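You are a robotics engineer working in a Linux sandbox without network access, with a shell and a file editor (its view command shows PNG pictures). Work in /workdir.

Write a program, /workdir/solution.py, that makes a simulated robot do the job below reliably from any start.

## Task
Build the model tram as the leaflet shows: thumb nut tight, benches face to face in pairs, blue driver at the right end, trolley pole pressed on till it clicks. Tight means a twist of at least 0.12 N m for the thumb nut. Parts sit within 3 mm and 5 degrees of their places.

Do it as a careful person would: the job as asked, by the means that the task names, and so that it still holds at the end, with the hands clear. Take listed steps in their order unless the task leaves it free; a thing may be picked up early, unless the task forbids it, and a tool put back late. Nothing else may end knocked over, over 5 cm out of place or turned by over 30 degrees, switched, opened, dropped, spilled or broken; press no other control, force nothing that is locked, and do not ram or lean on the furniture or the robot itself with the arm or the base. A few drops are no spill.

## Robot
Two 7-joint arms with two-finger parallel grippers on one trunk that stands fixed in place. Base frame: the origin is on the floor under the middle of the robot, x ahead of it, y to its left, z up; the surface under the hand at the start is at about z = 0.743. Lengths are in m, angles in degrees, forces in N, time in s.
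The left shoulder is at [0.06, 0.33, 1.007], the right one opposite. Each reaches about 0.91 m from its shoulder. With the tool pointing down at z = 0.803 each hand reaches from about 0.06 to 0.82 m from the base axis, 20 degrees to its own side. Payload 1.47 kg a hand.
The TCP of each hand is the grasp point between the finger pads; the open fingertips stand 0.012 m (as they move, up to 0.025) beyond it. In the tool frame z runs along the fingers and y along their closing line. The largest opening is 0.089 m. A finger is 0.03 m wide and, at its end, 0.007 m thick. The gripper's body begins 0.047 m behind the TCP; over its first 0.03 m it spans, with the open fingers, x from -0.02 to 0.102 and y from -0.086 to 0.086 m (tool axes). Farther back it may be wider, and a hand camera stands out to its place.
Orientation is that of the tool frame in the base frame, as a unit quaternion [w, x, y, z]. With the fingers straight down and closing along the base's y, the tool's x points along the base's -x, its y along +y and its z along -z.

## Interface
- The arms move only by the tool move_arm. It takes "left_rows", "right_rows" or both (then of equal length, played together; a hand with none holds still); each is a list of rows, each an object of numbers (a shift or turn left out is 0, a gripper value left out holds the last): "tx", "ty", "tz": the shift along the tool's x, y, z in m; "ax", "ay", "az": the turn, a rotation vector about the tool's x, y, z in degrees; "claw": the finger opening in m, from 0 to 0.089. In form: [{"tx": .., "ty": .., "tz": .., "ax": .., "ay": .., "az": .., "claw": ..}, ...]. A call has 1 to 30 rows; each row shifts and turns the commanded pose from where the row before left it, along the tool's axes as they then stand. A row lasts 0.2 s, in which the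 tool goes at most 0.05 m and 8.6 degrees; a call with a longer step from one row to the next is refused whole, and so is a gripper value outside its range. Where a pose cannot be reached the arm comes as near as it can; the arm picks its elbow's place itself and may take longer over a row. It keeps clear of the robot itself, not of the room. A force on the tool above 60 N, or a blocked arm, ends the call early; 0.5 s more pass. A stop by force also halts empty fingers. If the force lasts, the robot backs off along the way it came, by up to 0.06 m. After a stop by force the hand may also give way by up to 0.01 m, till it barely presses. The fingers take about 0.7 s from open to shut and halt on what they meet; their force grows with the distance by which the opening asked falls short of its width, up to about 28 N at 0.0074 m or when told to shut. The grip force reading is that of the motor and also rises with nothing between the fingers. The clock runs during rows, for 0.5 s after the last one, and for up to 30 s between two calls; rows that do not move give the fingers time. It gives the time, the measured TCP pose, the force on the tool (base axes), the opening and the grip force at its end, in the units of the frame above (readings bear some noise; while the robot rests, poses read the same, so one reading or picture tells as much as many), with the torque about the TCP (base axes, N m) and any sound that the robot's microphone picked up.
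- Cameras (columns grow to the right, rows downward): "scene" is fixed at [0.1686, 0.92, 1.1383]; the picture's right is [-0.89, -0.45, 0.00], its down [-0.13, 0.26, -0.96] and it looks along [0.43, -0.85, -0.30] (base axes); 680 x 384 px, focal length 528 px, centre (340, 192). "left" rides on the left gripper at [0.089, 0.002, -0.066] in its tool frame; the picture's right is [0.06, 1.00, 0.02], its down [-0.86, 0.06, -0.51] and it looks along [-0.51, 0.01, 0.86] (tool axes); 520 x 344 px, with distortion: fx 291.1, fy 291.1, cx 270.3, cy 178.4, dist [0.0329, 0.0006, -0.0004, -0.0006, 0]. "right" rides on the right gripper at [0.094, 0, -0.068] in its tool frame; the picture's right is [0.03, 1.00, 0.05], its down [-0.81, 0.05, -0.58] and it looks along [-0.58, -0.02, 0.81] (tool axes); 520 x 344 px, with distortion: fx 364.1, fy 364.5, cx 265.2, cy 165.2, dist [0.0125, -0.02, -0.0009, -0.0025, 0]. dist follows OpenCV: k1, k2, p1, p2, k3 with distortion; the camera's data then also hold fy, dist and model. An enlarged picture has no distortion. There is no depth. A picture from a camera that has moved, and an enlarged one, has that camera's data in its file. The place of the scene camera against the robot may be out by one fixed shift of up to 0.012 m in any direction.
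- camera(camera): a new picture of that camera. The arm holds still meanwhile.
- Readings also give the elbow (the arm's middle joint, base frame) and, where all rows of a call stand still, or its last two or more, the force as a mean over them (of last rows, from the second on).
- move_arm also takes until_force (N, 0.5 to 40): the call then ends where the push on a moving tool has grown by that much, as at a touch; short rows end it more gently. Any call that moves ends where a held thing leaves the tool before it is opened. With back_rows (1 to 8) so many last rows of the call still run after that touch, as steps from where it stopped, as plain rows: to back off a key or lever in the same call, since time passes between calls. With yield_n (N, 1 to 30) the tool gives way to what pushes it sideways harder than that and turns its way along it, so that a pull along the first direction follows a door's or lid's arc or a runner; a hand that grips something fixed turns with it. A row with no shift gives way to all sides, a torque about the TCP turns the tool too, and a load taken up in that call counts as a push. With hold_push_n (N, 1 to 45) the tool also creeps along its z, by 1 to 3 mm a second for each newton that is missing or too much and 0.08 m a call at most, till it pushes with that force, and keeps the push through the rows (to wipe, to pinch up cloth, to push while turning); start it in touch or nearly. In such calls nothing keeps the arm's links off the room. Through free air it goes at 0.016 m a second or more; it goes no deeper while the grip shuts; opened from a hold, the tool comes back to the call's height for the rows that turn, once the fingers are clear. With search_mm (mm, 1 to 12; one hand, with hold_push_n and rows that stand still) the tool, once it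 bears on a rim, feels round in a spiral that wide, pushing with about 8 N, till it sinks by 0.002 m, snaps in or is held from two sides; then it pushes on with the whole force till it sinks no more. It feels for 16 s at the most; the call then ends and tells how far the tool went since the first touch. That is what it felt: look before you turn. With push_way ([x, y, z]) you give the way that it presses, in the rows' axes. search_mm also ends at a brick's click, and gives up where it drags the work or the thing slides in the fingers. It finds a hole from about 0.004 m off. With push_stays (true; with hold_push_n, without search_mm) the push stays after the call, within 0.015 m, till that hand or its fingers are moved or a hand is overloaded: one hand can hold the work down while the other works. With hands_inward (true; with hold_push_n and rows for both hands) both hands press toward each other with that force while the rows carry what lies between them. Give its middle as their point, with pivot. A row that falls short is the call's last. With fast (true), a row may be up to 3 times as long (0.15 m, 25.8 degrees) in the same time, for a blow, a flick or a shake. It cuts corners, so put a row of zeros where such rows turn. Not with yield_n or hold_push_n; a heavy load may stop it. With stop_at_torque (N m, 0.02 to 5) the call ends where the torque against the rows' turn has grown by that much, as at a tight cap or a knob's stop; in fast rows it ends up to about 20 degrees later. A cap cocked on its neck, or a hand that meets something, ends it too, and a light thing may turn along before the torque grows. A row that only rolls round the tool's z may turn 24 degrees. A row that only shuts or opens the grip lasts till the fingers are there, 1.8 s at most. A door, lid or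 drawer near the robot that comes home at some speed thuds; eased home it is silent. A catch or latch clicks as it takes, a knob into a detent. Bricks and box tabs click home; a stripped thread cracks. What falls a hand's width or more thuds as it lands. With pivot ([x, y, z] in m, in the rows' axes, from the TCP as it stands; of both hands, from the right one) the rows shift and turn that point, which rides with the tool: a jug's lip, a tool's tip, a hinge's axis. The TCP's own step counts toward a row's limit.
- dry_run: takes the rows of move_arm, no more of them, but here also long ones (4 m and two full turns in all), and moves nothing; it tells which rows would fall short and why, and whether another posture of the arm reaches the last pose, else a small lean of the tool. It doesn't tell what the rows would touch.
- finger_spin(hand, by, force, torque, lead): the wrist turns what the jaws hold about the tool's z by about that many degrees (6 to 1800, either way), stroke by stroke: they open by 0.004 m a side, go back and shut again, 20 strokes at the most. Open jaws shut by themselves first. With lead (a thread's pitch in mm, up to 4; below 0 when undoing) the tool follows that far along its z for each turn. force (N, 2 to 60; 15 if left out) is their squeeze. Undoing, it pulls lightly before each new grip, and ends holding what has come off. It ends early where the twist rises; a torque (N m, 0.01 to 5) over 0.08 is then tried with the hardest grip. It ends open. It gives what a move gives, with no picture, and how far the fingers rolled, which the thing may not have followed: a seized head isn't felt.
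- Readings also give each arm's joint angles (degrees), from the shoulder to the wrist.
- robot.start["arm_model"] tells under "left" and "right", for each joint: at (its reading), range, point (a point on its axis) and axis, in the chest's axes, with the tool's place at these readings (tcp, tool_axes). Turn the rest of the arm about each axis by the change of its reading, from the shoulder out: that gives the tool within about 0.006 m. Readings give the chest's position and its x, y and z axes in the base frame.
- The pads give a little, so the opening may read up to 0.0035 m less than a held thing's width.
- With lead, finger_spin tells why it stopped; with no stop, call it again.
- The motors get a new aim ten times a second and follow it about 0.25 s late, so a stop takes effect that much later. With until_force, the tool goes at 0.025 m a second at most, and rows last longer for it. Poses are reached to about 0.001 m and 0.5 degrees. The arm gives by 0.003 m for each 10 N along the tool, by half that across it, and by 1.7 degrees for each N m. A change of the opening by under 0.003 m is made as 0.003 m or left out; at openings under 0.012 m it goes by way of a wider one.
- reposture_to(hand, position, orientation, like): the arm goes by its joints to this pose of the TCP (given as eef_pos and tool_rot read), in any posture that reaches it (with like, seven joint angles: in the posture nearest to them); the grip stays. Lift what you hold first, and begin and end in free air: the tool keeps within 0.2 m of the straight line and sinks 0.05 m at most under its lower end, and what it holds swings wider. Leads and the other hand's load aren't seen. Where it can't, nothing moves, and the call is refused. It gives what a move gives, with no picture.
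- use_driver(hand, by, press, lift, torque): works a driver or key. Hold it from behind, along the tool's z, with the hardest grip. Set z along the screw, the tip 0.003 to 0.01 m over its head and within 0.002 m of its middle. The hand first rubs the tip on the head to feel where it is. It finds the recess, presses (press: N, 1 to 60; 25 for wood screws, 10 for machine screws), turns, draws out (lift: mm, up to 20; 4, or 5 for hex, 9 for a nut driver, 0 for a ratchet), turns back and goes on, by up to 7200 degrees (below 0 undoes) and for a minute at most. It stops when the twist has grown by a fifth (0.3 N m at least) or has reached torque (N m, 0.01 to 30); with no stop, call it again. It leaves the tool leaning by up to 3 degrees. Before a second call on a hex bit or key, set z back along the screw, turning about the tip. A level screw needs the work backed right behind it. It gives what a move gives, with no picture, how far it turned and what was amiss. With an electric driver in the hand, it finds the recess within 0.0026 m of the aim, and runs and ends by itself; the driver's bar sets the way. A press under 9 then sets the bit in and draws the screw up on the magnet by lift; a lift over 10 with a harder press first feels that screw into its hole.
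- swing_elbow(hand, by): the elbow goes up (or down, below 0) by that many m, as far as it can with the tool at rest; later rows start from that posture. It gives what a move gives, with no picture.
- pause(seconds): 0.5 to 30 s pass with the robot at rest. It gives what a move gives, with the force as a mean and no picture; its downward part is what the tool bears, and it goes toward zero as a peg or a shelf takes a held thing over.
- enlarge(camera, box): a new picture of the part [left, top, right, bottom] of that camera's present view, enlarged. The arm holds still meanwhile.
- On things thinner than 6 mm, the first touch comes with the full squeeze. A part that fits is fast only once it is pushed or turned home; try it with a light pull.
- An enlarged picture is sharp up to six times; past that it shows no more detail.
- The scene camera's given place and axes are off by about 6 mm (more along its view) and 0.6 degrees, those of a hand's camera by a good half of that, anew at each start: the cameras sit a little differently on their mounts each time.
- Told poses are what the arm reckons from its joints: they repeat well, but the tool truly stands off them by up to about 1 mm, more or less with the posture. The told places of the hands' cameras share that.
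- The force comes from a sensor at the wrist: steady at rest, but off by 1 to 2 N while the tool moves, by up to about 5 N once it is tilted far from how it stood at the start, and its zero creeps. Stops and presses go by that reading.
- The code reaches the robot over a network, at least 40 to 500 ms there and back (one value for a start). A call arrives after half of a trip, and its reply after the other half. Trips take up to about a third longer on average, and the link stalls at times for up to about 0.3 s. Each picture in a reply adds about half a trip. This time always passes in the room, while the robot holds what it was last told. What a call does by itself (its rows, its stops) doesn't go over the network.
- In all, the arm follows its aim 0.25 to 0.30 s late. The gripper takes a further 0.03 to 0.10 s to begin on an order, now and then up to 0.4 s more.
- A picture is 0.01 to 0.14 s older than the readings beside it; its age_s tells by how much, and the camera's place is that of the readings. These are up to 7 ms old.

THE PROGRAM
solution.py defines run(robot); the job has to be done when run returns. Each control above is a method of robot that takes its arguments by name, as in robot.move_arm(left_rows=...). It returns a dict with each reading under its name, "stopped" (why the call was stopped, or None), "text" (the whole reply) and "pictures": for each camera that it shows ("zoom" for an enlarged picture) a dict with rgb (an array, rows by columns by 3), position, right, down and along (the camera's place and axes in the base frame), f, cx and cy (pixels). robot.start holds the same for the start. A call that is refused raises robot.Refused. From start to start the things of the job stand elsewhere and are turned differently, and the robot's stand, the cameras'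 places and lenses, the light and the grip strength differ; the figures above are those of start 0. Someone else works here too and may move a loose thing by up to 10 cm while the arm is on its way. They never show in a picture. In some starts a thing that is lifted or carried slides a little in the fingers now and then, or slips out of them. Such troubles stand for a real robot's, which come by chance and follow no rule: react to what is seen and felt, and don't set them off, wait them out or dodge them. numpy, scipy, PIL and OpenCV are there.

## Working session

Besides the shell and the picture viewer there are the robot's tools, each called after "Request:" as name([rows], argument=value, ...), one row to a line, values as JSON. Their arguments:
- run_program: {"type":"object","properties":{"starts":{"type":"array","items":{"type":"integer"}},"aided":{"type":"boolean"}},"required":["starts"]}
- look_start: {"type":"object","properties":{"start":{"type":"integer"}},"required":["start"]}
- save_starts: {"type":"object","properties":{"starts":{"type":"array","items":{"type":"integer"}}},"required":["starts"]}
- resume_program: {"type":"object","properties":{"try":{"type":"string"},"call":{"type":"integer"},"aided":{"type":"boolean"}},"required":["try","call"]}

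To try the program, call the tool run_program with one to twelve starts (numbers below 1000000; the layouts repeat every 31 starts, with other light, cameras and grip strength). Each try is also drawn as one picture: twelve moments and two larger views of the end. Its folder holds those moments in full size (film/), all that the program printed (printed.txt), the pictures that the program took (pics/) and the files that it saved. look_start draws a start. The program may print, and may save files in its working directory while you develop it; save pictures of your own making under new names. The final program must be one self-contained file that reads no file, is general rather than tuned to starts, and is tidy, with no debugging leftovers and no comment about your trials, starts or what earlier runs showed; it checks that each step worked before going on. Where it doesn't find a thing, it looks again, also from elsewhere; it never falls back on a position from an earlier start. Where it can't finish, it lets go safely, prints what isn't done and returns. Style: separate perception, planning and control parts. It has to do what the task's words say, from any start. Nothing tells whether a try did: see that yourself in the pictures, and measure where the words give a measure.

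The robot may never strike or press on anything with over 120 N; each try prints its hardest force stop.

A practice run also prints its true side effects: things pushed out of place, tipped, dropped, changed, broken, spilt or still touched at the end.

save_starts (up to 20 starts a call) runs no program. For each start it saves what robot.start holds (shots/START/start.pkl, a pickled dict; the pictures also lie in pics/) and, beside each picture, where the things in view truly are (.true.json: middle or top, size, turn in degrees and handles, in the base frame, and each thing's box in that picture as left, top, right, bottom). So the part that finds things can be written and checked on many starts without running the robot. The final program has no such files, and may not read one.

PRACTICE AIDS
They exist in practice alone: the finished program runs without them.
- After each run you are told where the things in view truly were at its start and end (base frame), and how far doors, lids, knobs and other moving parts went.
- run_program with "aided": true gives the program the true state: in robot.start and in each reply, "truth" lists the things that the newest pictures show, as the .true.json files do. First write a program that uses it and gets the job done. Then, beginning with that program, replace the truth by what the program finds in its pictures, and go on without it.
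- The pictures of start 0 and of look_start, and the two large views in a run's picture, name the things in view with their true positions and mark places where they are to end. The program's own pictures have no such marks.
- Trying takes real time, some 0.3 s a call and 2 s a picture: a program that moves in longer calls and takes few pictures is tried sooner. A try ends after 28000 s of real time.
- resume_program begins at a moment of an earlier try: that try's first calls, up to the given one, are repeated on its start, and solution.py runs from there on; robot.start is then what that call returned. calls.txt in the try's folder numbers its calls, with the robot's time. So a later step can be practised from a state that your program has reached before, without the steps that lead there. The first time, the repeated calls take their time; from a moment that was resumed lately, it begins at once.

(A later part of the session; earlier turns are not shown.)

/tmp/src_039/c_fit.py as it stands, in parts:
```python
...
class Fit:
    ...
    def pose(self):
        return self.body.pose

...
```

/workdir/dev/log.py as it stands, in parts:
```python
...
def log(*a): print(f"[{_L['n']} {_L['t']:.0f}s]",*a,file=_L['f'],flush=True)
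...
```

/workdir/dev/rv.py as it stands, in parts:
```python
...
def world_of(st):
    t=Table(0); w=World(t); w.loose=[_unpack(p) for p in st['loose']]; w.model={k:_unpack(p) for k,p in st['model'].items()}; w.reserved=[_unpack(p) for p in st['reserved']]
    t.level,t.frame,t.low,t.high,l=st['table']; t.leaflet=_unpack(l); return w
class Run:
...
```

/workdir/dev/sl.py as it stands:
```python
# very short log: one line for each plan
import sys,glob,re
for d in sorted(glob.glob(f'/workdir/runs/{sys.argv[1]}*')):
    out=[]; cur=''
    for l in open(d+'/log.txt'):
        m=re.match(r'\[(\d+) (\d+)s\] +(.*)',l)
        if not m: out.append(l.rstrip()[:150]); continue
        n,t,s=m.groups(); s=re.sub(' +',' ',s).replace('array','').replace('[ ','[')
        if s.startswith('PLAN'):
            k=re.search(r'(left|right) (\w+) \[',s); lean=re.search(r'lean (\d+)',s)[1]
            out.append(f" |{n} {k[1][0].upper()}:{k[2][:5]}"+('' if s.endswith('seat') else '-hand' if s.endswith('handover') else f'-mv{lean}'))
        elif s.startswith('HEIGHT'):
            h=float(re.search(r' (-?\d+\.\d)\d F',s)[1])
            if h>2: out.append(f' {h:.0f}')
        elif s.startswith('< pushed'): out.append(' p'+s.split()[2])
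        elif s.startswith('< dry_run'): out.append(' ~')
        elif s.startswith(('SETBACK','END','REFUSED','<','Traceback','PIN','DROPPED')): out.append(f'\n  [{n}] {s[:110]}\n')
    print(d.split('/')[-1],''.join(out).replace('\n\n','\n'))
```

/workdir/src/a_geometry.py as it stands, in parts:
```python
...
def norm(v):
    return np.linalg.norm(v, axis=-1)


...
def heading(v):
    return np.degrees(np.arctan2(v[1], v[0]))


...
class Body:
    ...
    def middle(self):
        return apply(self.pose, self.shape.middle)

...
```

Request:
run_program(starts=[13,14,15,16,17,18], aided=true)

```text
start 13: the program ran to its end; ended at 993 s after 618 calls; force stops 0; side effects: none; picture: runs/043_start13/film.png
truly, at the start (base frame, m): cobbled plinth middle [0.598, -0.014, 0.766], turned -25.0 degrees; wheelset middle [0.505, -0.311, 0.745], turned 159.0 degrees; wheelset middle [0.534, 0.503, 0.745], turned -13.0 degrees; tram truck middle [0.406, 0.209, 0.747], turned -121.0 degrees; tram floor middle [0.378, 0.011, 0.738], turned -86.0 degrees; tram bench middle [0.38, -0.194, 0.748], turned -175.0 degrees; tram bench middle [0.386, -0.272, 0.748], turned -24.0 degrees; tram bench middle [0.518, 0.384, 0.748], turned -106.0 degrees; tram bench middle [0.491, -0.439, 0.748], turned -101.0 degrees; driver figure middle [0.538, -0.159, 0.754], turned -49.0 degrees; passenger figure middle [0.399, -0.393, 0.754], turned 158.0 degrees; tram side middle [0.497, 0.245, 0.766], turned -97.0 degrees; tram side middle [0.54, 0.24, 0.766], turned 83.0 degrees; tram cab middle [0.533, -0.233, 0.762], turned 174.0 degrees; tram cab middle [0.679, -0.213, 0.762], turned 150.0 degrees; tram roof middle [0.67, 0.223, 0.749], turned 55.0 degrees
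truly, at the end (base frame, m): cobbled plinth middle [0.598, -0.015, 0.766], turned -25.0 degrees; tram truck middle [0.415, 0.211, 0.747], turned -124.0 degrees; tram floor middle [0.378, 0.011, 0.738], turned -86.0 degrees; tram bench middle [0.38, -0.194, 0.748], turned -175.0 degrees; tram bench middle [0.386, -0.272, 0.748], turned -24.0 degrees; tram bench middle [0.518, 0.384, 0.748], turned -106.0 degrees; tram bench middle [0.491, -0.439, 0.748], turned -101.0 degrees; driver figure middle [0.538, -0.159, 0.754], turned -49.0 degrees; passenger figure middle [0.399, -0.393, 0.754], turned 158.0 degrees; tram side middle [0.497, 0.245, 0.766], turned -97.0 degrees; tram side middle [0.54, 0.24, 0.766], turned 83.0 degrees; tram cab middle [0.533, -0.233, 0.762], turned 174.0 degrees; tram cab middle [0.679, -0.213, 0.762], turned 150.0 degrees; tram roof middle [0.67, 0.223, 0.749], turned 55.0 degrees; destination box middle [0.464, -0.261, 0.742], turned 73.0 degrees; thumb nut middle [0.419, -0.35, 0.74], turned -46.0 degrees
Setback: the fingers met something on their way to the truck
Setback: the fingers met something on their way to the truck
Setback: the fingers met something on their way to the truck
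Setback: the fingers met something on their way to the truck
Setback: the fingers met something on their way to the truck
Setback: the fingers met something on their way to the truck
Setback: the fingers met something on their way to the truck
Setback: the fingers met something on their way to the truck
Setback: the fingers met something on their way to the truck
Setback: the fingers met something on their way to the truck
Setback: the fingers met something on their way to the truck
Setback: the fingers met something on their way to the truck
Setback: the fingers met something on their way to the truck
Setback: the fingers met something on their way to the truck
Setback: the fingers met something on their way to the truck
Giving up: no truck can be reached
Not done: truck, floor, thumb nut, bench 1, bench 2, bench 3, bench 4, driver, passenger, near side, far side, right cab, left cab, roof, right destination box, left destination box, trolley pole

start 14: the program ran to its end; ended at 1097 s after 622 calls; force stops 0; side effects: tram bench3 on the floor; picture: runs/043_start14/film.png
truly, at the start (base frame, m): cobbled plinth middle [0.531, 0.093, 0.774], turned 88.0 degrees; wheelset middle [0.41, 0.218, 0.753], turned -79.0 degrees; wheelset middle [0.342, 0.412, 0.753], turned -174.0 degrees; tram truck middle [0.38, 0.302, 0.755], turned -146.0 degrees; tram floor middle [0.42, 0.061, 0.746], turned 89.0 degrees; tram bench middle [0.5, -0.227, 0.756], turned 110.0 degrees; tram bench middle [0.713, 0.054, 0.756], turned 179.0 degrees; tram bench middle [0.463, -0.303, 0.756], turned -162.0 degrees; tram bench middle [0.418, -0.315, 0.756], turned 54.0 degrees; driver figure middle [0.497, -0.154, 0.761], turned -89.0 degrees; passenger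 figure middle [0.469, -0.086, 0.761], turned 36.0 degrees; tram side middle [0.473, 0.369, 0.774], turned -88.0 degrees; tram side middle [0.517, 0.37, 0.774], turned 92.0 degrees; tram cab middle [0.782, -0.221, 0.77], turned -149.0 degrees; tram cab middle [0.738, -0.08, 0.77], turned 31.0 degrees; tram roof middle [0.79, 0.441, 0.757], turned -131.0 degrees
truly, at the end (base frame, m): cobbled plinth middle [0.532, 0.094, 0.774], turned 88.0 degrees; wheelset middle [0.531, 0.062, 0.77], turned -93.0 degrees; wheelset middle [0.534, 0.126, 0.77], turned -93.0 degrees; tram truck middle [0.533, 0.094, 0.779], turned -93.0 degrees; tram floor middle [0.532, 0.094, 0.79], turned -93.0 degrees; tram bench middle [0.531, 0.07, 0.803], turned -93.0 degrees; tram bench middle [0.534, 0.117, 0.803], turned 87.0 degrees; tram bench middle [0.53, 0.04, 0.803], turned 87.0 degrees; driver figure middle [0.497, -0.154, 0.761], turned -89.0 degrees; passenger figure middle [0.469, -0.086, 0.761], turned 36.0 degrees; tram side middle [0.473, 0.369, 0.774], turned -88.0 degrees; tram side middle [0.517, 0.37, 0.774], turned 92.0 degrees; tram cab middle [0.782, -0.221, 0.77], turned -149.0 degrees; tram cab middle [0.738, -0.08, 0.77], turned 31.0 degrees; tram roof middle [0.79, 0.441, 0.757], turned -131.0 degrees; destination box middle [0.759, -0.353, 0.75], turned -23.0 degrees
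Setback: the truck slipped out of the fingers
Setback: the bench is not where it was
Setback: the bench slipped out of the fingers
Setback: the bench 3 met something above its place
Setback: the bench 3 met something above its place
Giving up: no bench can be reached
Not done: bench 4, driver, passenger, near side, far side, right cab, left cab, roof, right destination box, left destination box, trolley pole

start 15: the program ran to its end; ended at 2167 s after 1217 calls; force stops 0; side effects: none; picture: runs/043_start15/film.png
truly, at the start (base frame, m): cobbled plinth middle [0.602, -0.201, 0.769], turned -9.0 degrees; wheelset middle [0.682, -0.041, 0.748], turned 48.0 degrees; wheelset middle [0.536, 0.336, 0.748], turned 77.0 degrees; tram truck middle [0.426, 0.157, 0.75], turned -106.0 degrees; tram floor middle [0.41, -0.061, 0.741], turned 64.0 degrees; tram bench middle [0.735, -0.451, 0.751], turned 133.0 degrees; tram bench middle [0.398, -0.353, 0.751], turned -161.0 degrees; tram bench middle [0.373, -0.386, 0.751], turned 5.0 degrees; tram bench middle [0.543, -0.511, 0.751], turned -62.0 degrees; driver figure middle [0.459, -0.299, 0.757], turned -18.0 degrees; passenger figure middle [0.435, -0.22, 0.757], turned -144.0 degrees; tram side middle [0.579, 0.215, 0.769], turned -114.0 degrees; tram side middle [0.619, 0.197, 0.769], turned 66.0 degrees; tram cab middle [0.566, -0.331, 0.765], turned 140.0 degrees; tram cab middle [0.649, -0.526, 0.765], turned 106.0 degrees; tram roof middle [0.818, 0.117, 0.752], turned -19.0 degrees
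truly, at the end (base frame, m): cobbled plinth middle [0.558, -0.036, 0.769], turned 80.0 degrees; wheelset middle [0.563, -0.004, 0.765], turned 79.0 degrees; wheelset middle [0.552, -0.067, 0.765], turned 79.0 degrees; tram truck middle [0.558, -0.035, 0.774], turned -101.0 degrees; tram floor middle [0.558, -0.035, 0.785], turned 79.0 degrees; tram bench middle [0.568, 0.017, 0.798], turned -102.0 degrees; tram bench middle [0.547, -0.088, 0.798], turned 79.0 degrees; tram bench middle [0.562, -0.012, 0.798], turned 79.0 degrees; driver figure middle [0.572, 0.037, 0.804], turned -38.0 degrees; tram side middle [0.537, -0.031, 0.812], turned -101.0 degrees; tram side middle [0.579, -0.039, 0.812], turned 79.0 degrees; tram cab middle [0.539, -0.129, 0.812], turned -101.0 degrees; tram cab middle [0.576, 0.058, 0.812], turned 79.0 degrees; tram roof middle [0.557, -0.036, 0.849], turned 79.0 degrees; destination box middle [0.539, -0.128, 0.85], turned 78.0 degrees; destination box middle [0.576, 0.057, 0.85], turned -102.0 degrees
Setback: the plinth slipped out of the fingers
Setback: the truck slipped out of the fingers
Setback: the bench slipped out of the fingers
Setback: the driver slipped out of the fingers
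Setback: the side slipped out of the fingers
Setback: the cab slipped out of the fingers
Setback: the box slipped out of the fingers
Setback: the box slipped out of the fingers
The tram is built.

start 16: the program ran to its end; ended at 2175 s after 1258 calls; force stops 0; side effects: tram pole on the floor; picture: runs/043_start16/film.png
truly, at the start (base frame, m): cobbled plinth middle [0.647, 0.106, 0.775], turned 125.0 degrees; wheelset middle [0.399, 0.023, 0.754], turned 42.0 degrees; wheelset middle [0.373, 0.13, 0.754], turned 108.0 degrees; tram truck middle [0.385, 0.311, 0.756], turned -68.0 degrees; tram floor middle [0.474, 0.02, 0.747], turned 100.0 degrees; tram bench middle [0.544, -0.119, 0.757], turned -163.0 degrees; tram bench middle [0.513, -0.243, 0.757], turned -120.0 degrees; tram bench middle [0.496, -0.294, 0.757], turned 40.0 degrees; tram bench middle [0.49, -0.399, 0.757], turned -116.0 degrees; driver figure middle [0.386, -0.222, 0.763], turned -72.0 degrees; passenger figure middle [0.467, -0.209, 0.763], turned 178.0 degrees; tram side middle [0.538, 0.4, 0.775], turned -87.0 degrees; tram side middle [0.582, 0.402, 0.775], turned 93.0 degrees; tram cab middle [0.395, -0.075, 0.771], turned -7.0 degrees; tram cab middle [0.716, -0.123, 0.771], turned 17.0 degrees; tram roof middle [0.765, 0.503, 0.758], turned -72.0 degrees
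truly, at the end (base frame, m): cobbled plinth middle [0.601, 0.034, 0.775], turned 112.0 degrees; wheelset middle [0.587, 0.063, 0.771], turned 113.0 degrees; wheelset middle [0.613, 0.004, 0.771], turned 113.0 degrees; tram truck middle [0.6, 0.033, 0.78], turned -67.0 degrees; tram floor middle [0.6, 0.034, 0.791], turned 113.0 degrees; tram bench middle [0.621, -0.016, 0.804], turned 113.0 degrees; tram side middle [0.581, 0.026, 0.818], turned -67.0 degrees; tram side middle [0.619, 0.042, 0.818], turned 113.0 degrees; tram cab middle [0.638, -0.054, 0.818], turned -67.0 degrees; tram cab middle [0.562, 0.121, 0.818], turned 113.0 degrees; tram roof middle [0.601, 0.033, 0.855], turned -67.0 degrees; destination box middle [0.564, 0.119, 0.856], turned 114.0 degrees; destination box middle [0.639, -0.053, 0.856], turned -67.0 degrees; trolley pole middle [0.393, -0.119, 0.01], turned -178.0 degrees; wheel rest middle [0.399, 0.464, 0.747], turned -71.0 degrees; wall holder middle [0.56, 0.401, 0.747], turned -87.0 degrees
Setback: the truck slipped out of the fingers
Setback: the bench is not where it was
Setback: the bench slipped out of the fingers
Setback: the driver slipped out of the fingers
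Setback: the side slipped out of the fingers
Setback: the cab slipped out of the fingers
Setback: the fingers met something on their way to the roof
Setback: the box slipped out of the fingers
Setback: the pole slipped out of the fingers
Giving up: no pole can be found
Not done: trolley pole

start 17: the program ran to its end; ended at 1413 s after 851 calls; force stops 0; side effects: none; picture: runs/043_start17/film.png
truly, at the start (base frame, m): cobbled plinth middle [0.605, 0.105, 0.771], turned -89.0 degrees; wheelset middle [0.544, 0.577, 0.75], turned 107.0 degrees; wheelset middle [0.456, -0.32, 0.75], turned -82.0 degrees; tram truck middle [0.392, 0.367, 0.752], turned 108.0 degrees; tram floor middle [0.424, 0.072, 0.743], turned -106.0 degrees; tram bench middle [0.495, -0.206, 0.754], turned -20.0 degrees; tram bench middle [0.461, -0.139, 0.754], turned -23.0 degrees; tram bench middle [0.62, 0.516, 0.754], turned 129.0 degrees; tram bench middle [0.406, -0.233, 0.754], turned 46.0 degrees; driver figure middle [0.462, -0.059, 0.759], turned 147.0 degrees; passenger figure middle [0.39, -0.082, 0.759], turned -122.0 degrees; tram side middle [0.482, 0.353, 0.771], turned -103.0 degrees; tram side middle [0.524, 0.343, 0.771], turned 77.0 degrees; tram cab middle [0.705, 0.089, 0.767], turned -115.0 degrees; tram cab middle [0.445, -0.258, 0.767], turned -4.0 degrees; tram roof middle [0.84, 0.343, 0.755], turned -177.0 degrees
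truly, at the end (base frame, m): cobbled plinth middle [0.602, 0.108, 0.771], turned -89.0 degrees; wheelset middle [0.602, 0.139, 0.767], turned -90.0 degrees; tram truck middle [0.603, 0.108, 0.776], turned -90.0 degrees; tram floor middle [0.603, 0.108, 0.787], turned -91.0 degrees; tram bench middle [0.603, 0.161, 0.801], turned -91.0 degrees; driver figure middle [0.603, 0.034, 0.806], turned 54.0 degrees; passenger figure middle [0.604, 0.182, 0.806], turned -46.0 degrees; tram side middle [0.441, 0.199, 0.743], turned 0.0 degrees; tram side middle [0.582, 0.108, 0.814], turned -90.0 degrees; tram cab middle [0.705, 0.089, 0.767], turned -115.0 degrees; tram cab middle [0.445, -0.258, 0.767], turned -4.0 degrees; tram roof middle [0.84, 0.343, 0.755], turned -177.0 degrees; destination box middle [0.514, 0.116, 0.748], turned 20.0 degrees; destination box middle [0.621, -0.116, 0.748], turned -40.0 degrees; trolley pole middle [0.715, -0.077, 0.747], turned -38.0 degrees; wheel rest middle [0.416, 0.505, 0.744], turned -38.0 degrees
Setback: the truck slipped out of the fingers
Setback: the bench slipped out of the fingers
Setback: the driver slipped out of the fingers
Setback: the driver slipped out of the fingers
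Setback: the side slipped out of the fingers
Giving up: no side can be reached
Not done: far side, right cab, left cab, roof, right destination box, left destination box, trolley pole

start 18: the program ran to its end; ended at 2260 s after 1365 calls; force stops 0; side effects: none; picture: runs/043_start18/film.png
truly, at the start (base frame, m): cobbled plinth middle [0.721, -0.012, 0.772], turned -110.0 degrees; wheelset middle [0.456, -0.457, 0.751], turned -142.0 degrees; wheelset middle [0.834, -0.409, 0.751], turned 167.0 degrees; tram truck middle [0.519, 0.103, 0.753], turned 166.0 degrees; tram floor middle [0.577, -0.088, 0.744], turned 90.0 degrees; tram bench middle [0.498, -0.312, 0.754], turned 171.0 degrees; tram bench middle [0.452, -0.166, 0.754], turned 96.0 degrees; tram bench middle [0.718, -0.259, 0.754], turned -161.0 degrees; tram bench middle [0.607, -0.567, 0.754], turned -33.0 degrees; driver figure middle [0.649, -0.229, 0.759], turned 107.0 degrees; passenger figure middle [0.515, -0.393, 0.759], turned 144.0 degrees; tram side middle [0.6, 0.213, 0.772], turned -93.0 degrees; tram side middle [0.644, 0.21, 0.772], turned 87.0 degrees; tram cab middle [0.727, -0.201, 0.768], turned -95.0 degrees; tram cab middle [0.897, -0.344, 0.768], turned 36.0 degrees; tram roof middle [0.734, 0.288, 0.755], turned -101.0 degrees
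truly, at the end (base frame, m): cobbled plinth middle [0.596, -0.063, 0.772], turned -111.0 degrees; tram truck middle [0.597, -0.062, 0.777], turned 69.0 degrees; tram floor middle [0.597, -0.062, 0.788], turned 69.0 degrees; tram bench middle [0.606, -0.04, 0.801], turned 69.0 degrees; tram bench middle [0.578, -0.112, 0.801], turned 69.0 degrees; driver figure middle [0.571, -0.131, 0.806], turned -33.0 degrees; passenger figure middle [0.624, 0.007, 0.806], turned -139.0 degrees; tram side middle [0.577, -0.055, 0.815], turned -111.0 degrees; tram side middle [0.617, -0.069, 0.815], turned 69.0 degrees; tram cab middle [0.563, -0.151, 0.815], turned -111.0 degrees; tram cab middle [0.631, 0.027, 0.815], turned 69.0 degrees; tram roof middle [0.597, -0.061, 0.852], turned 69.0 degrees; destination box middle [0.564, -0.149, 0.853], turned -111.0 degrees; destination box middle [0.631, 0.027, 0.853], turned 69.0 degrees; thumb nut middle [0.596, -0.063, 0.798], turned 96.0 degrees; trolley pole middle [0.608, -0.038, 0.884], turned -115.0 degrees
Setback: the truck is not where it was
Setback: the truck slipped out of the fingers
Setback: the bench slipped out of the fingers
Setback: the driver slipped out of the fingers
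Setback: the driver does not sit right in the fingers
Setback: the side slipped out of the fingers
Setback: the cab slipped out of the fingers
Setback: the box slipped out of the fingers
The tram is built.
```

```bash
cd /workdir && python3 dev/sl.py 043 | grep -v "slipped out\|on their way to the truck\|heard: snap" | sed 's/[][()]//g; s/\.,/,/g; s/\. / /g' | cut -c1-330 | awk 'NF' | head -130
```

```text
043_start13  |203 L:wheel |231 R:wheel-mv0 |251 R:wheel |275 L:truck-mv0
 |299 L:truck-mv0
 |321 L:truck-mv0
 |343 L:truck-mv0
 |365 R:truck-mv0
 |389 R:truck-mv0
 |413 L:truck-mv30
 |437 R:truck-mv15
 |457 L:truck-mv0
 |479 L:truck-mv30
 |502 L:truck-mv0
 |527 R:truck-mv0
 |547 L:truck-mv0
 |568 R:truck-mv0
 |593 L:truck-mv30
  618 END real 664 cpu 112 elbow -0.497
043_start14  |195 L:wheel |222 L:wheel |245 L:truck
  256 DROPPED truck 393 269 841 3 11
  275 PIN truck 380 298 755 12 380, 298, 755, -0, -0, 1 0.83
 |275 L:truck |297 L:floor |320 L:nut 6 p14 6 |408 L:bench
  415 SETBACK the bench is not where it was 1
 |422 R:bench |450 R:bench |475 R:bench
  487 DROPPED bench 534 112 856 15 16
  508 PIN bench 534 112 806 25 529, 128, 804, -0.57, -0.69, 0.44 0.67
 |508 L:bench
  525 SETBACK the bench 3 met something above its place 1
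  551 PIN bench 720 120 756 12 720, 120, 756, 0, -0, 1 0.87
 |551 L:bench
  567 SETBACK the bench 3 met something above its place 1
  592 PIN bench 720 119 756 12 720, 119, 756, 0, 0, 1 0.89
 |592 L:bench
  622 END real 1089 cpu 113 elbow -0.4478
043_start15  |146 R:box-mv0 |162 R:plint-mv0
  173 < move_arm stopped in row 5 right hand: the held thing left the tool; the commanded pose is now the measured
  189 PIN plinth 605 -202 770 12 605, -202, 770, 0, -0, 1 0.83
 |192 R:plint-mv0 |210 L:wheel |236 R:wheel |263 L:truck
  277 DROPPED truck 441 123 836 3 10
  305 PIN truck 426 153 751 12 426, 152, 751, -0, 0, 1 0.82
 |305 L:truck |327 L:floor |348 R:nut 6 p14 6 |435 R:bench |464 R:bench |489 R:bench
  502 DROPPED bench 562 -18 850 15 15
  520 PIN bench 562 -18 801 25 562, -15, 798, -0.01, 0 , 1  0.85
 |520 L:bench |550 R:bench-mv0 |571 R:bench |598 R:drive
  610 < move_arm heard: thud, thud
  610 DROPPED driver 548 -28 856 10 14
  631 PIN driver 467 -53 747 25 461, -55, 744, 1 , 0 , -0.01 0.82
 |631 L:drive-mv60
  670 PIN driver 440 39 757 12 440, 39, 757, 0, -0, 1 0.86
 |670 L:drive |695 R:passe |740 L:side
  756 DROPPED side 572 105 851 13 29
  784 PIN side 577 123 775 12 577, 123, 778, 0.05, 0.02, 1  0.87
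 |787 L:side |810 L:side |833 R:cab
  849 DROPPED cab 605 -176 882 11 19
  871 PIN cab 621 -194 766 12 621, -194, 766, -0, 0, 1 0.85
 |871 R:cab |896 R:cab |922 L:roof-mv0 |942 L:roof |964 R:box |997 R:box
  1009 < move_arm heard: thud
  1009 DROPPED box 608 -124 869 17 28
  1028 PIN box 622 -125 748 23 623, -124, 746, 0, -0, 1 0.92
 |1028 R:box-mv0
  1039 < move_arm heard: thud | stopped in row 19 right hand: the held thing left the tool; the commanded pose is n
  1061 PIN box 722 -116 746 12 722, -114, 744, -1 , 0 , -0.02 0.87
 |1061 L:box-mv61
  1099 PIN box 681 -121 746 12 682, -120, 746, -0, 0, 1 0.92
 |1099 R:box
  1138 PIN pole 731 -330 746 12 730, -330, 745, 0.17, -0.99, -0  0.76
 |1138 R:pole-mv8 |1157 R:pole-hand 7 7 7
 p10 p1
  1217 END real 2011 cpu 185 elbow -0.4601
043_start16  |147 L:plint-mv0 |164 L:wheel |187 L:wheel |210 L:truck
  222 DROPPED truck 396 297 839 3 27
  244 PIN truck 387 305 756 12 388, 305, 756, 0, 0, 1 0.82
 |244 L:truck |267 L:floor |288 L:nut 6 p14 6 |367 L:bench |395 R:bench
  403 SETBACK the bench is not where it was 1
  434 PIN bench 404 -419 757 12 404, -418, 757, 0, 0, 1 0.88
 |434 R:bench |462 R:bench
  476 < move_arm heard: thud, thud
  476 DROPPED bench 587 60 856 19 20
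  509 PIN bench 401 -10 757 12 394, -11, 751, 1 , -0.01, -0.01 0.83
 |509 R:bench |534 L:bench-mv45 |555 R:bench-mv30
  595 PIN bench 444 37 758 12 438, 41, 757, -0, 0, 1 0.87
 |595 R:bench |626 R:drive
  639 DROPPED driver 523 32 849 12 17
  661 PIN driver 516 5 762 12 516, 5, 763, 0, 0, 1 0.86
 |661 R:drive |692 R:passe |727 L:side
  739 DROPPED side 568 235 854 11 24
  760 PIN side 564 278 771 12 564, 278, 771, -0, 0, 1 0.88
 |765 L:side 2 |789 L:side |811 R:cab
  827 DROPPED cab 490 35 849 11 20
  850 PIN cab 486 26 753 34 492, 34, 755, -1 , -0 , -0.01 0.86
 |850 R:cab |879 L:cab-hand |929 L:roof-mv15
  941 SETBACK the fingers met something on their way to the roof 1
 |950 L:roof-mv15 |966 L:roof |990 L:box |1015 R:box-mv15
  1031 DROPPED box 737 -351 825 8 12
  1061 PIN box 750 -343 751 12 750, -343, 751, 0, 0, 1 0.85
 |1061 R:box
  1099 PIN pole 803 -220 751 12 801, -220, 751, 0.18, 0.98, 0.02 0.82
 |1099 R:pole-mv24 |1115 L:pole-hand
  1130 < move_arm stopped in row 30 left hand: the held thing left the tool; the commanded pose is now the measured
  1131 < move_arm heard: thud
  1150 PIN pole 410 9 755 38 None 0.22
  1168 PIN pole 565 107 859 38 None 0.73
  1181 PIN pole 584 323 759 38 None 0.63
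  1258 END real 1967 cpu 174 elbow -0.485
043_start17  |142 L:wheel |168 R:wheel |196 L:truck
  213 DROPPED truck 402 356 837 3 29
  234 PIN truck 388 369 753 12 387, 369, 753, -0, 0, 1 0.9
 |234 L:truck |257 R:floor-mv0 |278 R:floor |300 L:nut 6 p14 6 |395 L:bench |424 L:bench |450 L:bench
  463 DROPPED bench 603 85 851 13 13
  483 PIN bench 661 90 750 25 None 0.73
  495 PIN bench 603 85 804 25 604, 82, 801, 0.01, -0 , 1  0.86
 |495 L:bench |519 R:bench-mv0 |538 L:bench |565 L:drive
  577 DROPPED driver 579 11 858 10 14
  597 PIN driver 555 14 761 25 555, 15, 760, 1 , -0 , 0.01 0.88
 |597 L:drive-mv60
  610 < move_arm stopped in row 3 left hand: the held thing left the tool; the commanded pose is now the measured 
  630 PIN driver 557 26 761 25 554, 23, 759, 1 , 0 , 0.02 0.87
 |630 L:drive-mv1 |647 L:drive-mv60
  680 PIN driver 520 -161 759 12 520, -161, 759, 0, 0, 1 0.79
 |680 L:drive |707 L:passe |739 L:side
  755 DROPPED side 539 220 853 6 11
  775 PIN side 559 282 750 51 562, 270, 752, 0.08, -0.99, 0.07 0.84
  787 PIN side 562 270 752 12 562, 270, 752, 0.08, -0.99, 0.06 0.85
 |791 L:side |814 L:side-mv6
  843 PIN side 441 200 747 12 441, 200, 743, -0 , -1 , -0.09 0.87
  851 END real 1372 cpu 153 elbow -0.3721
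043_start18  |144 L:box-mv0 |164 R:floor-mv0 |185 L:plint-mv15 |205 R:wheel |236 R:wheel-mv15
  266 PIN wheelset 600 -480 751 12 599, -480, 751, -0, 0, 1 0.73
 |266 R:wheel |290 L:truck
  297 SETBACK the truck is not where it was 1
  325 PIN truck 499 126 753 12 499, 126, 753, 0, -0, 1 0.87
 |325 L:truck
```

```bash
cd /workdir && cat > dev/lg.sh <<'EOF'
#!/bin/bash
# lg.sh RUN lo hi [exclude-regex] [width]
awk -F'[][ ]' -v a=$2 -v b=$3 '$2>=a && $2<=b' /workdir/runs/$1/log.txt | grep -v -E "settled|reposture|${4:-XXXX}" | sed 's/  */ /g; s/array//g; s/\[ /[/g' | cut -c1-${5:-170}
EOF
chmod +x dev/lg.sh; dev/lg.sh 043_start13 275 322; cd dev; python3 - <<'EOF'
from rv import *
R=Run('043_start13'); W=world_of(R.states[275])
for b in W.loose:
    if norm(b.middle[:2]-(406,209))<200: print(b.kind,b.middle.round(),round(heading(b.pose[:,0])),b.shape.high-b.shape.low)
print([(n,d['tag']) for n,d in R.meta.items() if 275<n<300])
EOF
K=0.8 python3 rv.py 043_start13 276-299
```

```text
[275 409s] fit _is_seated plinth q=0.77 n=172 [0.36 0.24 0.19 -0. 0. -0.06]
[275 409s] fit <genexpr> wheelset q=0.81 n=494 [-0.25 -0. 0.54 0. -0. -0.08]
[275 409s] fit <genexpr> wheelset q=0.82 n=499 [-0.18 0.02 0.61 -0.09 -1.19 -0.31]
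[275 409s] PLAN truck left truck [406. 209. 747.] skew 18 cost 9.1 w50 lean 0 up [-0. 0. 1.] [640. 440. 734.] [0. 0. 1.] to 0
[282 424s] fit _fit_or_forget truck q=0.95 n=361 [0.35 -0.72 -0.35 0. -0. 0.06]
[285 430s] SETBACK the fingers met something on their way to the truck 1
[299 451s] PLAN truck left truck [407. 209. 747.] skew 18 cost 8.1 w50 lean 0 up [0. 0. 1.] [640. 440. 734.] [0. 0. 1.] to 0
[305 461s] fit _fit_or_forget truck q=0.96 n=462 [0.13 0.06 -0.11 0. -0. 0.02]
[308 467s] SETBACK the fingers met something on their way to the truck 1
[321 487s] PLAN truck left truck [407. 209. 747.] skew 18 cost 9.1 w50 lean 0 up [0. 0. 1.] [640. 440. 734.] [0. 0. 1.] to 0
truck [406. 209. 747.] 58 [108.  50.  26.]
pole [430. 200. 743.] -93 [75.57 24.07 49.42]
tray [415. 387. 737.] 148 [90.72 60.48  6.  ]
rack [518. 242. 739.] 83 [150.  76.   9.]
side [540. 240. 766.] 83 [132.  10.  56.]
side [497. 245. 766.] -97 [132.  10.  56.]
[(282, 'locate'), (292, 'find_model'), (299, 'scan')]
```

View /workdir/dev/v/a.png

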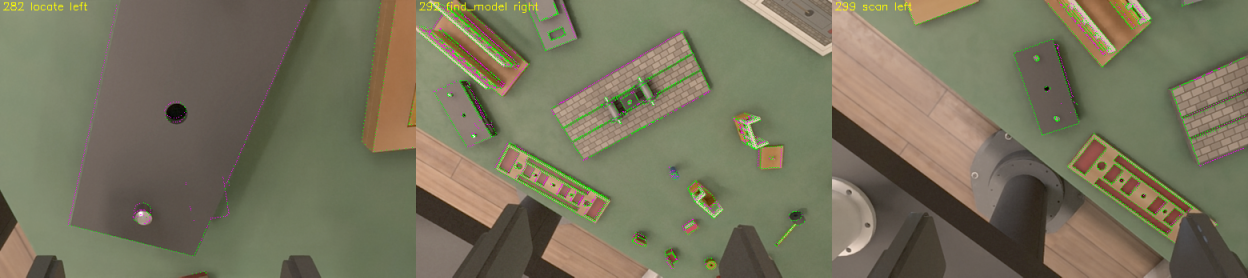

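```bash
cd /workdir && dev/lg.sh 043_start14 487 622 "genexpr" 150 | head -50; cd dev; python3 - <<'EOF'
from rv import *
R=Run('043_start14'); print([(n,d['tag']) for n,d in R.meta.items() if 487<n<622])
EOF
RAW=1 K=0.6 python3 rv.py 043_start14 495-528 600-622
```

```text
[487 822s] DROPPED bench [534. 112. 856.] 15 16
[487 822s] SETBACK the bench slipped out of the fingers 1
[508 855s] PIN bench [534. 112. 806.] 25 (([529., 128., 804.]), ([-0.57, -0.69, 0.44])) 0.67
[508 855s] note bench [529. 128. 804.] 89 [-0.57 -0.69 0.44]
[508 855s] PLAN bench 3 left bench [713. 52. 756.] skew 0 cost 1.0 w24 lean 0 up [0. 0. 1.] seat
[513 871s] fit _fit_or_forget bench q=0.88 n=556 [0.54 1.35 0.08 -0. -0. -0.14]
[517 878s] grasp 24.1/24 [-0.39 0. 0.18 0. 0.23 0. ] [-0.3 -0.5 0.2]
[523 885s] fit check_load bench q=0.85 n=473 [0.26 -0.29 0.29 -0.03 0.14 -0.09]
[523 885s] fit check_load bench q=0.89 n=566 [-1.48 0.01 2.08 0.19 1.89 0.12]
[523 885s] fit line_up floor q=0.81 n=676 [0.35 -0.36 -0.66 -0. -0. -0.06]
[525 890s] SETBACK the bench 3 met something above its place 1
[528 901s] felt True 4.90 above goal; xy [0.8 -0.3] F [-0.3 -0.3 0.6]
[528 901s] note bench [720. 120. 756.] 60 [0. 0. 1.]
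[551 934s] PIN bench [720. 120. 756.] 12 (([720., 120., 756.]), ([0., -0., 1.])) 0.87
[551 934s] PLAN bench 3 left bench [720. 120. 756.] skew 0 cost 0.0 w24 lean 0 up [0. -0. 1.] seat
[556 952s] fit _fit_or_forget bench q=0.85 n=866 [0.21 0.51 -0.05 -0. -0. 0.44]
[560 959s] grasp 24.1/24 [-0.24 0. -0.35 0. -0. 0. ] [-0.3 -0.7 0.2]
[565 966s] fit check_load bench q=0.82 n=1003 [-0.86 0.05 0.68 -0.02 2.44 -0.05]
[565 966s] fit check_load bench q=0.85 n=1010 [-1.24 0.07 1.08 -0.11 3.48 -0.15]
[565 966s] fit line_up floor q=0.73 n=573 [0.26 -0.27 -0.56 -0. 0. -0.04]
[567 970s] SETBACK the bench 3 met something above its place 1
[571 986s] felt True 4.61 above goal; xy [0.3 -0.4] F [-0.4 -1. 0.2]
[571 986s] note bench [720. 119. 756.] -120 [0. -0. 1.]
[592 1017s] PIN bench [720. 119. 756.] 12 (([720., 119., 756.]), ([0., 0., 1.])) 0.89
[592 1017s] PLAN bench 3 left bench [720. 119. 756.] skew 0 cost 0.0 w24 lean 0 up [0. 0. 1.] seat
[596 1029s] fit _fit_or_forget bench q=0.85 n=867 [-0.89 -0.43 0.02 -0. 0. 0.1 ]
[600 1036s] grasp 24.1/24 [-0.28 0. 0.57 0. 0.1 0. ] [-0.4 -0.6 0.3]
[606 1046s] fit check_load bench q=0.81 n=916 [-1.55 0.3 0.25 -0.04 2.16 -0.03]
[606 1046s] fit check_load bench q=0.82 n=910 [-1.8 0.29 0.52 -0.15 3.17 -0.08]
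[606 1046s] fit line_up floor q=0.83 n=589 [0.49 0. -0.23 -0. 0. -0.07]
[610 1051s] fit check_load bench q=0.88 n=549 [-0.34 0.18 0.12 0.07 1.79 -0.24]
[610 1051s] fit check_load bench q=0.88 n=556 [-0.48 0.17 0.24 0.04 2.58 -0.45]
[610 1051s] fit line_up floor q=0.90 n=562 [0.08 0.15 -0.21 -0. 0. -0.03]
[612 1056s] felt True 4.88 above goal; xy [-0.22 -0.29] F [-0.4 -0.3 0.1]
[613 1061s] slipped in: F [-0.4 1.9 0.5] at [1.36 -0.48 0.51]
[614 1062s] felt True 5.40 above goal; xy [0.35 1.07] F [-0.2 0.7 0. ]
[614 1062s] HEIGHT bench 3 0.42 F [-0.2 0.7 0. ] T [0.1 -0.06 0.02] off [0.9 -0.25 0.42]
[617 1065s] fit _is_seated floor q=0.94 n=274 [-0. 0.89 0.12 -0. 0. -0.04]
[622 1097s] END real 1089 cpu 113 elbow -0.4478
[(494, 'find_model'), (497, 'scan'), (500, '_pin_down'), (504, '_pin_down'), (508, '_pin_down'), (513, 'locate'), (522, 'line_up'), (523, 'line_up'), (535, 'find_model'), (538, 'scan'), (541, '_pin_down'), (545, '_pin_down'), (551, '_pin_down'), (556, 'locate'), (564, 'line_up'), (565, 'line_up'), (578, 'find_model'), (581, 'scan'), (584, '_pin_down'), (588, '_pin_down'), (592, '_pin_down'), (596, 'locate'), (605, 'line_up'), (606, 'line_up'), (609, 'line_up'), (610, 'line_up'), (617, 'check_seated')]
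```

View /workdir/dev/v/a.png

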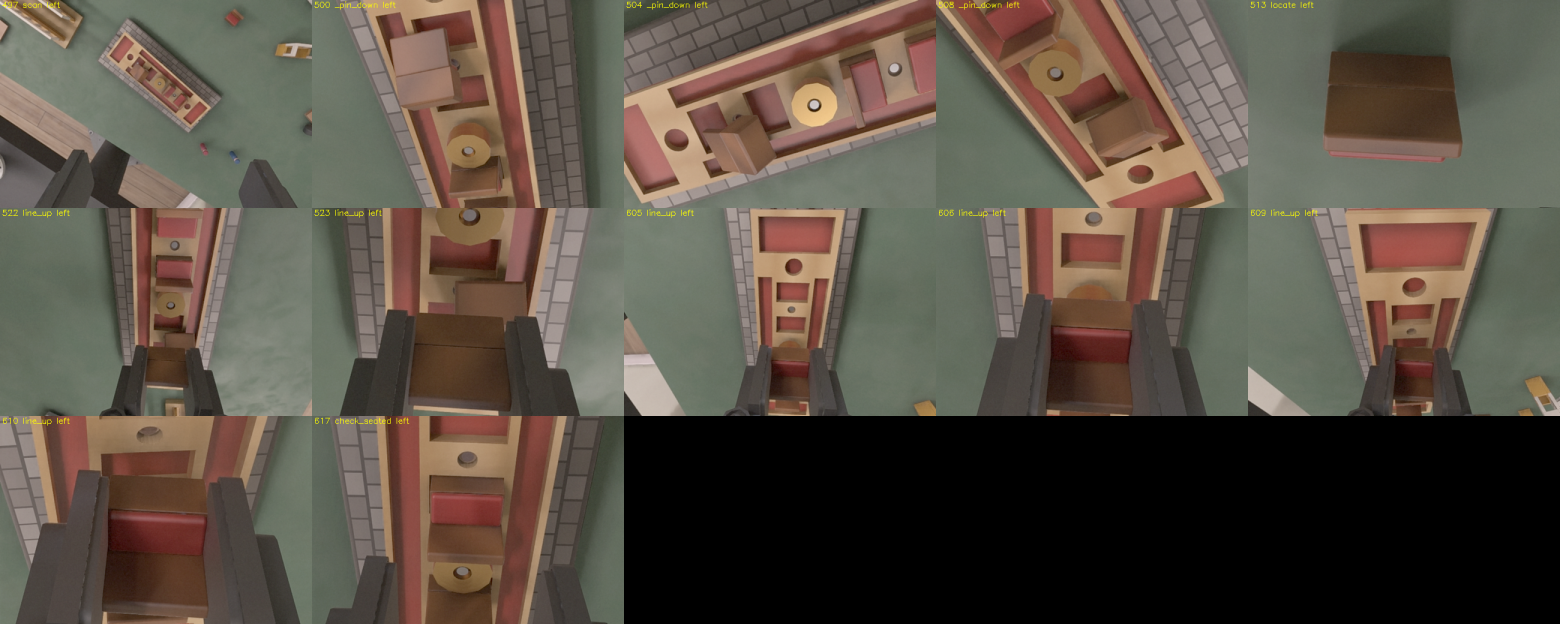

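```bash
cd /workdir; wc -l src/*.py; cat src/j_job.py
```

```text
   255 src/a_geometry.py
   332 src/b_kit.py
   253 src/c_fit.py
   354 src/d_detect.py
    94 src/d_fallen.py
   173 src/e_reach.py
   421 src/f_plan.py
   238 src/g_control.py
   262 src/h_eyes.py
   222 src/i_hands.py
   149 src/j_job.py
  2753 total


# ======================================================================================
# The job
# ======================================================================================

class Job:
    """Takes the leaflet's steps in their order, trying each again after a setback."""
    ROUGH_TABLE_LEVEL = 743.0

    def __init__(self, robot):
        self.robot, self.world = robot, World(Table(self.ROUGH_TABLE_LEVEL))
        self.rig = Rig(robot, self.world)
        self.eyes = Eyes(self.rig, self.world)
        self.hands = Hands(self.rig, self.eyes, self.world)
        self.failed = []

    def build(self):
        self.persist(self.look_around)
        self.persist(self.set_up_plinth)
        for seat in SEATS:
            self.persist(functools.partial(self.advance, seat))

    def persist(self, step):
        """Repeats a step till it tells that it is done, clearing up after each setback."""
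        self.failed, pending = [], []
        for _ in range(30):
            try:
                if pending:
                    self.recover(pending)
                    pending = []
                if step():
                    return
            except (Setback, self.robot.Refused) as setback:
                print('Setback:', setback)
                pending.append(setback)
        raise GiveUp('a step keeps failing')

    def recover(self, setbacks):
        """Frees the hands, and looks at what may have changed."""
        lost = [(setback.kind, setback.point) for setback in setbacks if isinstance(setback, Lost)]
        for arm in self.rig.arms.values():
            if arm.load:
                body = self.hands.put_away(self.rig.use(arm.side), len(setbacks) > 2)
                lost.append((body.kind, body.middle))
        if len(setbacks) > 2 or isinstance(setbacks[0], Changed):
            return
        if self.world.model:
            self.eyes.find_model()
        for kind, point in lost or [(plan.body.kind, plan.body.middle) for plan, _ in self.failed[-1:]]:
            self.eyes.search(kind, point)

    def look_around(self):
        self.eyes.get_bearings()
        self.eyes.survey()
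        return True

    def find(self, kind):
        """The loose parts of a kind."""
        if not self.world.of_kind(kind):
            self.eyes.search(kind)
        for rack in self.world.of_kind('rack') if self.world.is_short_of('side') else ():
            self.eyes.examine(rack)
        if not self.world.of_kind(kind):
            raise GiveUp(f'no {kind} can be found')
        for body in self.world.of_kind(kind):
            self.eyes.examine(body)
        return self.world.of_kind(kind)

    def set_up_plinth(self):
        """One move toward having the plinth where both arms can build on it."""
        world, plinth = self.world, self.find('plinth')[0]
        places, costs = work_places(world, plinth)
        place = places[[costs.argmin()]]
        world.reserved = [Body('stray', place[0], Shape([block(300, 150, (0, 5), 'wood')]))]
        if costs.argmin() == 0:
            world.loose.remove(plinth)
            world.model['plinth'] = plinth
            return True
        blocker = next((body for body in world.loose if body is not plinth and in_the_way(body, place)[0]), None)
        if blocker:
            self.move_aside(blocker)
        else:
            self.carry_out(self.untried(Planner(world, plinth).moves(place, np.zeros(1))))
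        return False

    def move_aside(self, body, kept_free=()):
        self.eyes.examine(body)
        planner = Planner(self.world, body, kept_free=kept_free)
        self.carry_out(self.untried(planner.moves(*planner.spots(body.pose[2, :3]))))

    def advance(self, seat):
        """One move toward having a part in its seat."""
        if seat.name in self.world.model:
            self.eyes.check_seated(self.rig.nearest(self.world.place_of(seat)[:3, 3]), seat)
            return True
        bodies = self.find(seat.kind)
        for skew in (0, 18, -18):
            plans = [self.untried(Planner(self.world, body, skew=skew).plans(seat)) for body in bodies]
            if any(plans):
                self.carry_out(min(filter(None, plans), key=lambda plan: plan.cost), seat)
                return seat.name in self.world.model
        for body in bodies:
            neighbours = [other for other in self.world.loose if other is not body and other.kind not in FIXTURES]
            for other in sorted(neighbours, key=lambda other: norm(other.middle - body.middle))[:5]:
                if self.untried(Planner(self.world, body, other).plans(seat)):
                    self.move_aside(other, [Body('stray', shift(*body.middle), Shape([rod(320, 1, 'wood')]))])
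                    return False
        raise GiveUp(f'no {seat.kind} can be reached')

    def untried(self, plans):
        """The first of some plans whose grip has not failed twice."""
        def failures(plan):
            return sum(old.side == plan.side and norm(gap(tool, plan.tool)) < 12 for old, tool in self.failed)

        return next((plan for plan in plans if failures(plan) < 2), None)

    def carry_out(self, plan, seat=None):
        if not plan:
            raise GiveUp('there is no way to make room')
        self.failed.append((plan, plan.tool))
        arm = self.hands.take(plan)
        if plan.onward:
            arm, plan = self.hands.hand_over(arm, plan), plan.onward
        if plan.goal is None:
            self.hands.build_in(arm, seat, plan)
        else:
            self.hands.set_down(arm, plan)
        self.failed.pop()

    def finish(self):
        """Sets down what is still held, takes both hands clear and tells how the job stands."""
        for arm in sorted(self.rig.arms.values(), key=lambda arm: not arm.load):
            for attempt in range(4):
                with contextlib.suppress(Setback, self.robot.Refused):
                    if arm.load:
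                        self.hands.put_away(arm, attempt > 1)
                    self.rig.park(arm)
        missing = [seat.name for seat in SEATS if seat.name not in self.world.model]
        print('Not done: ' + ', '.join(missing) if missing else 'The tram is built.')


def run(robot):
    job = Job(robot)
    try:
        job.build()
    except GiveUp as reason:
        print('Giving up:', reason)
    job.finish()
```

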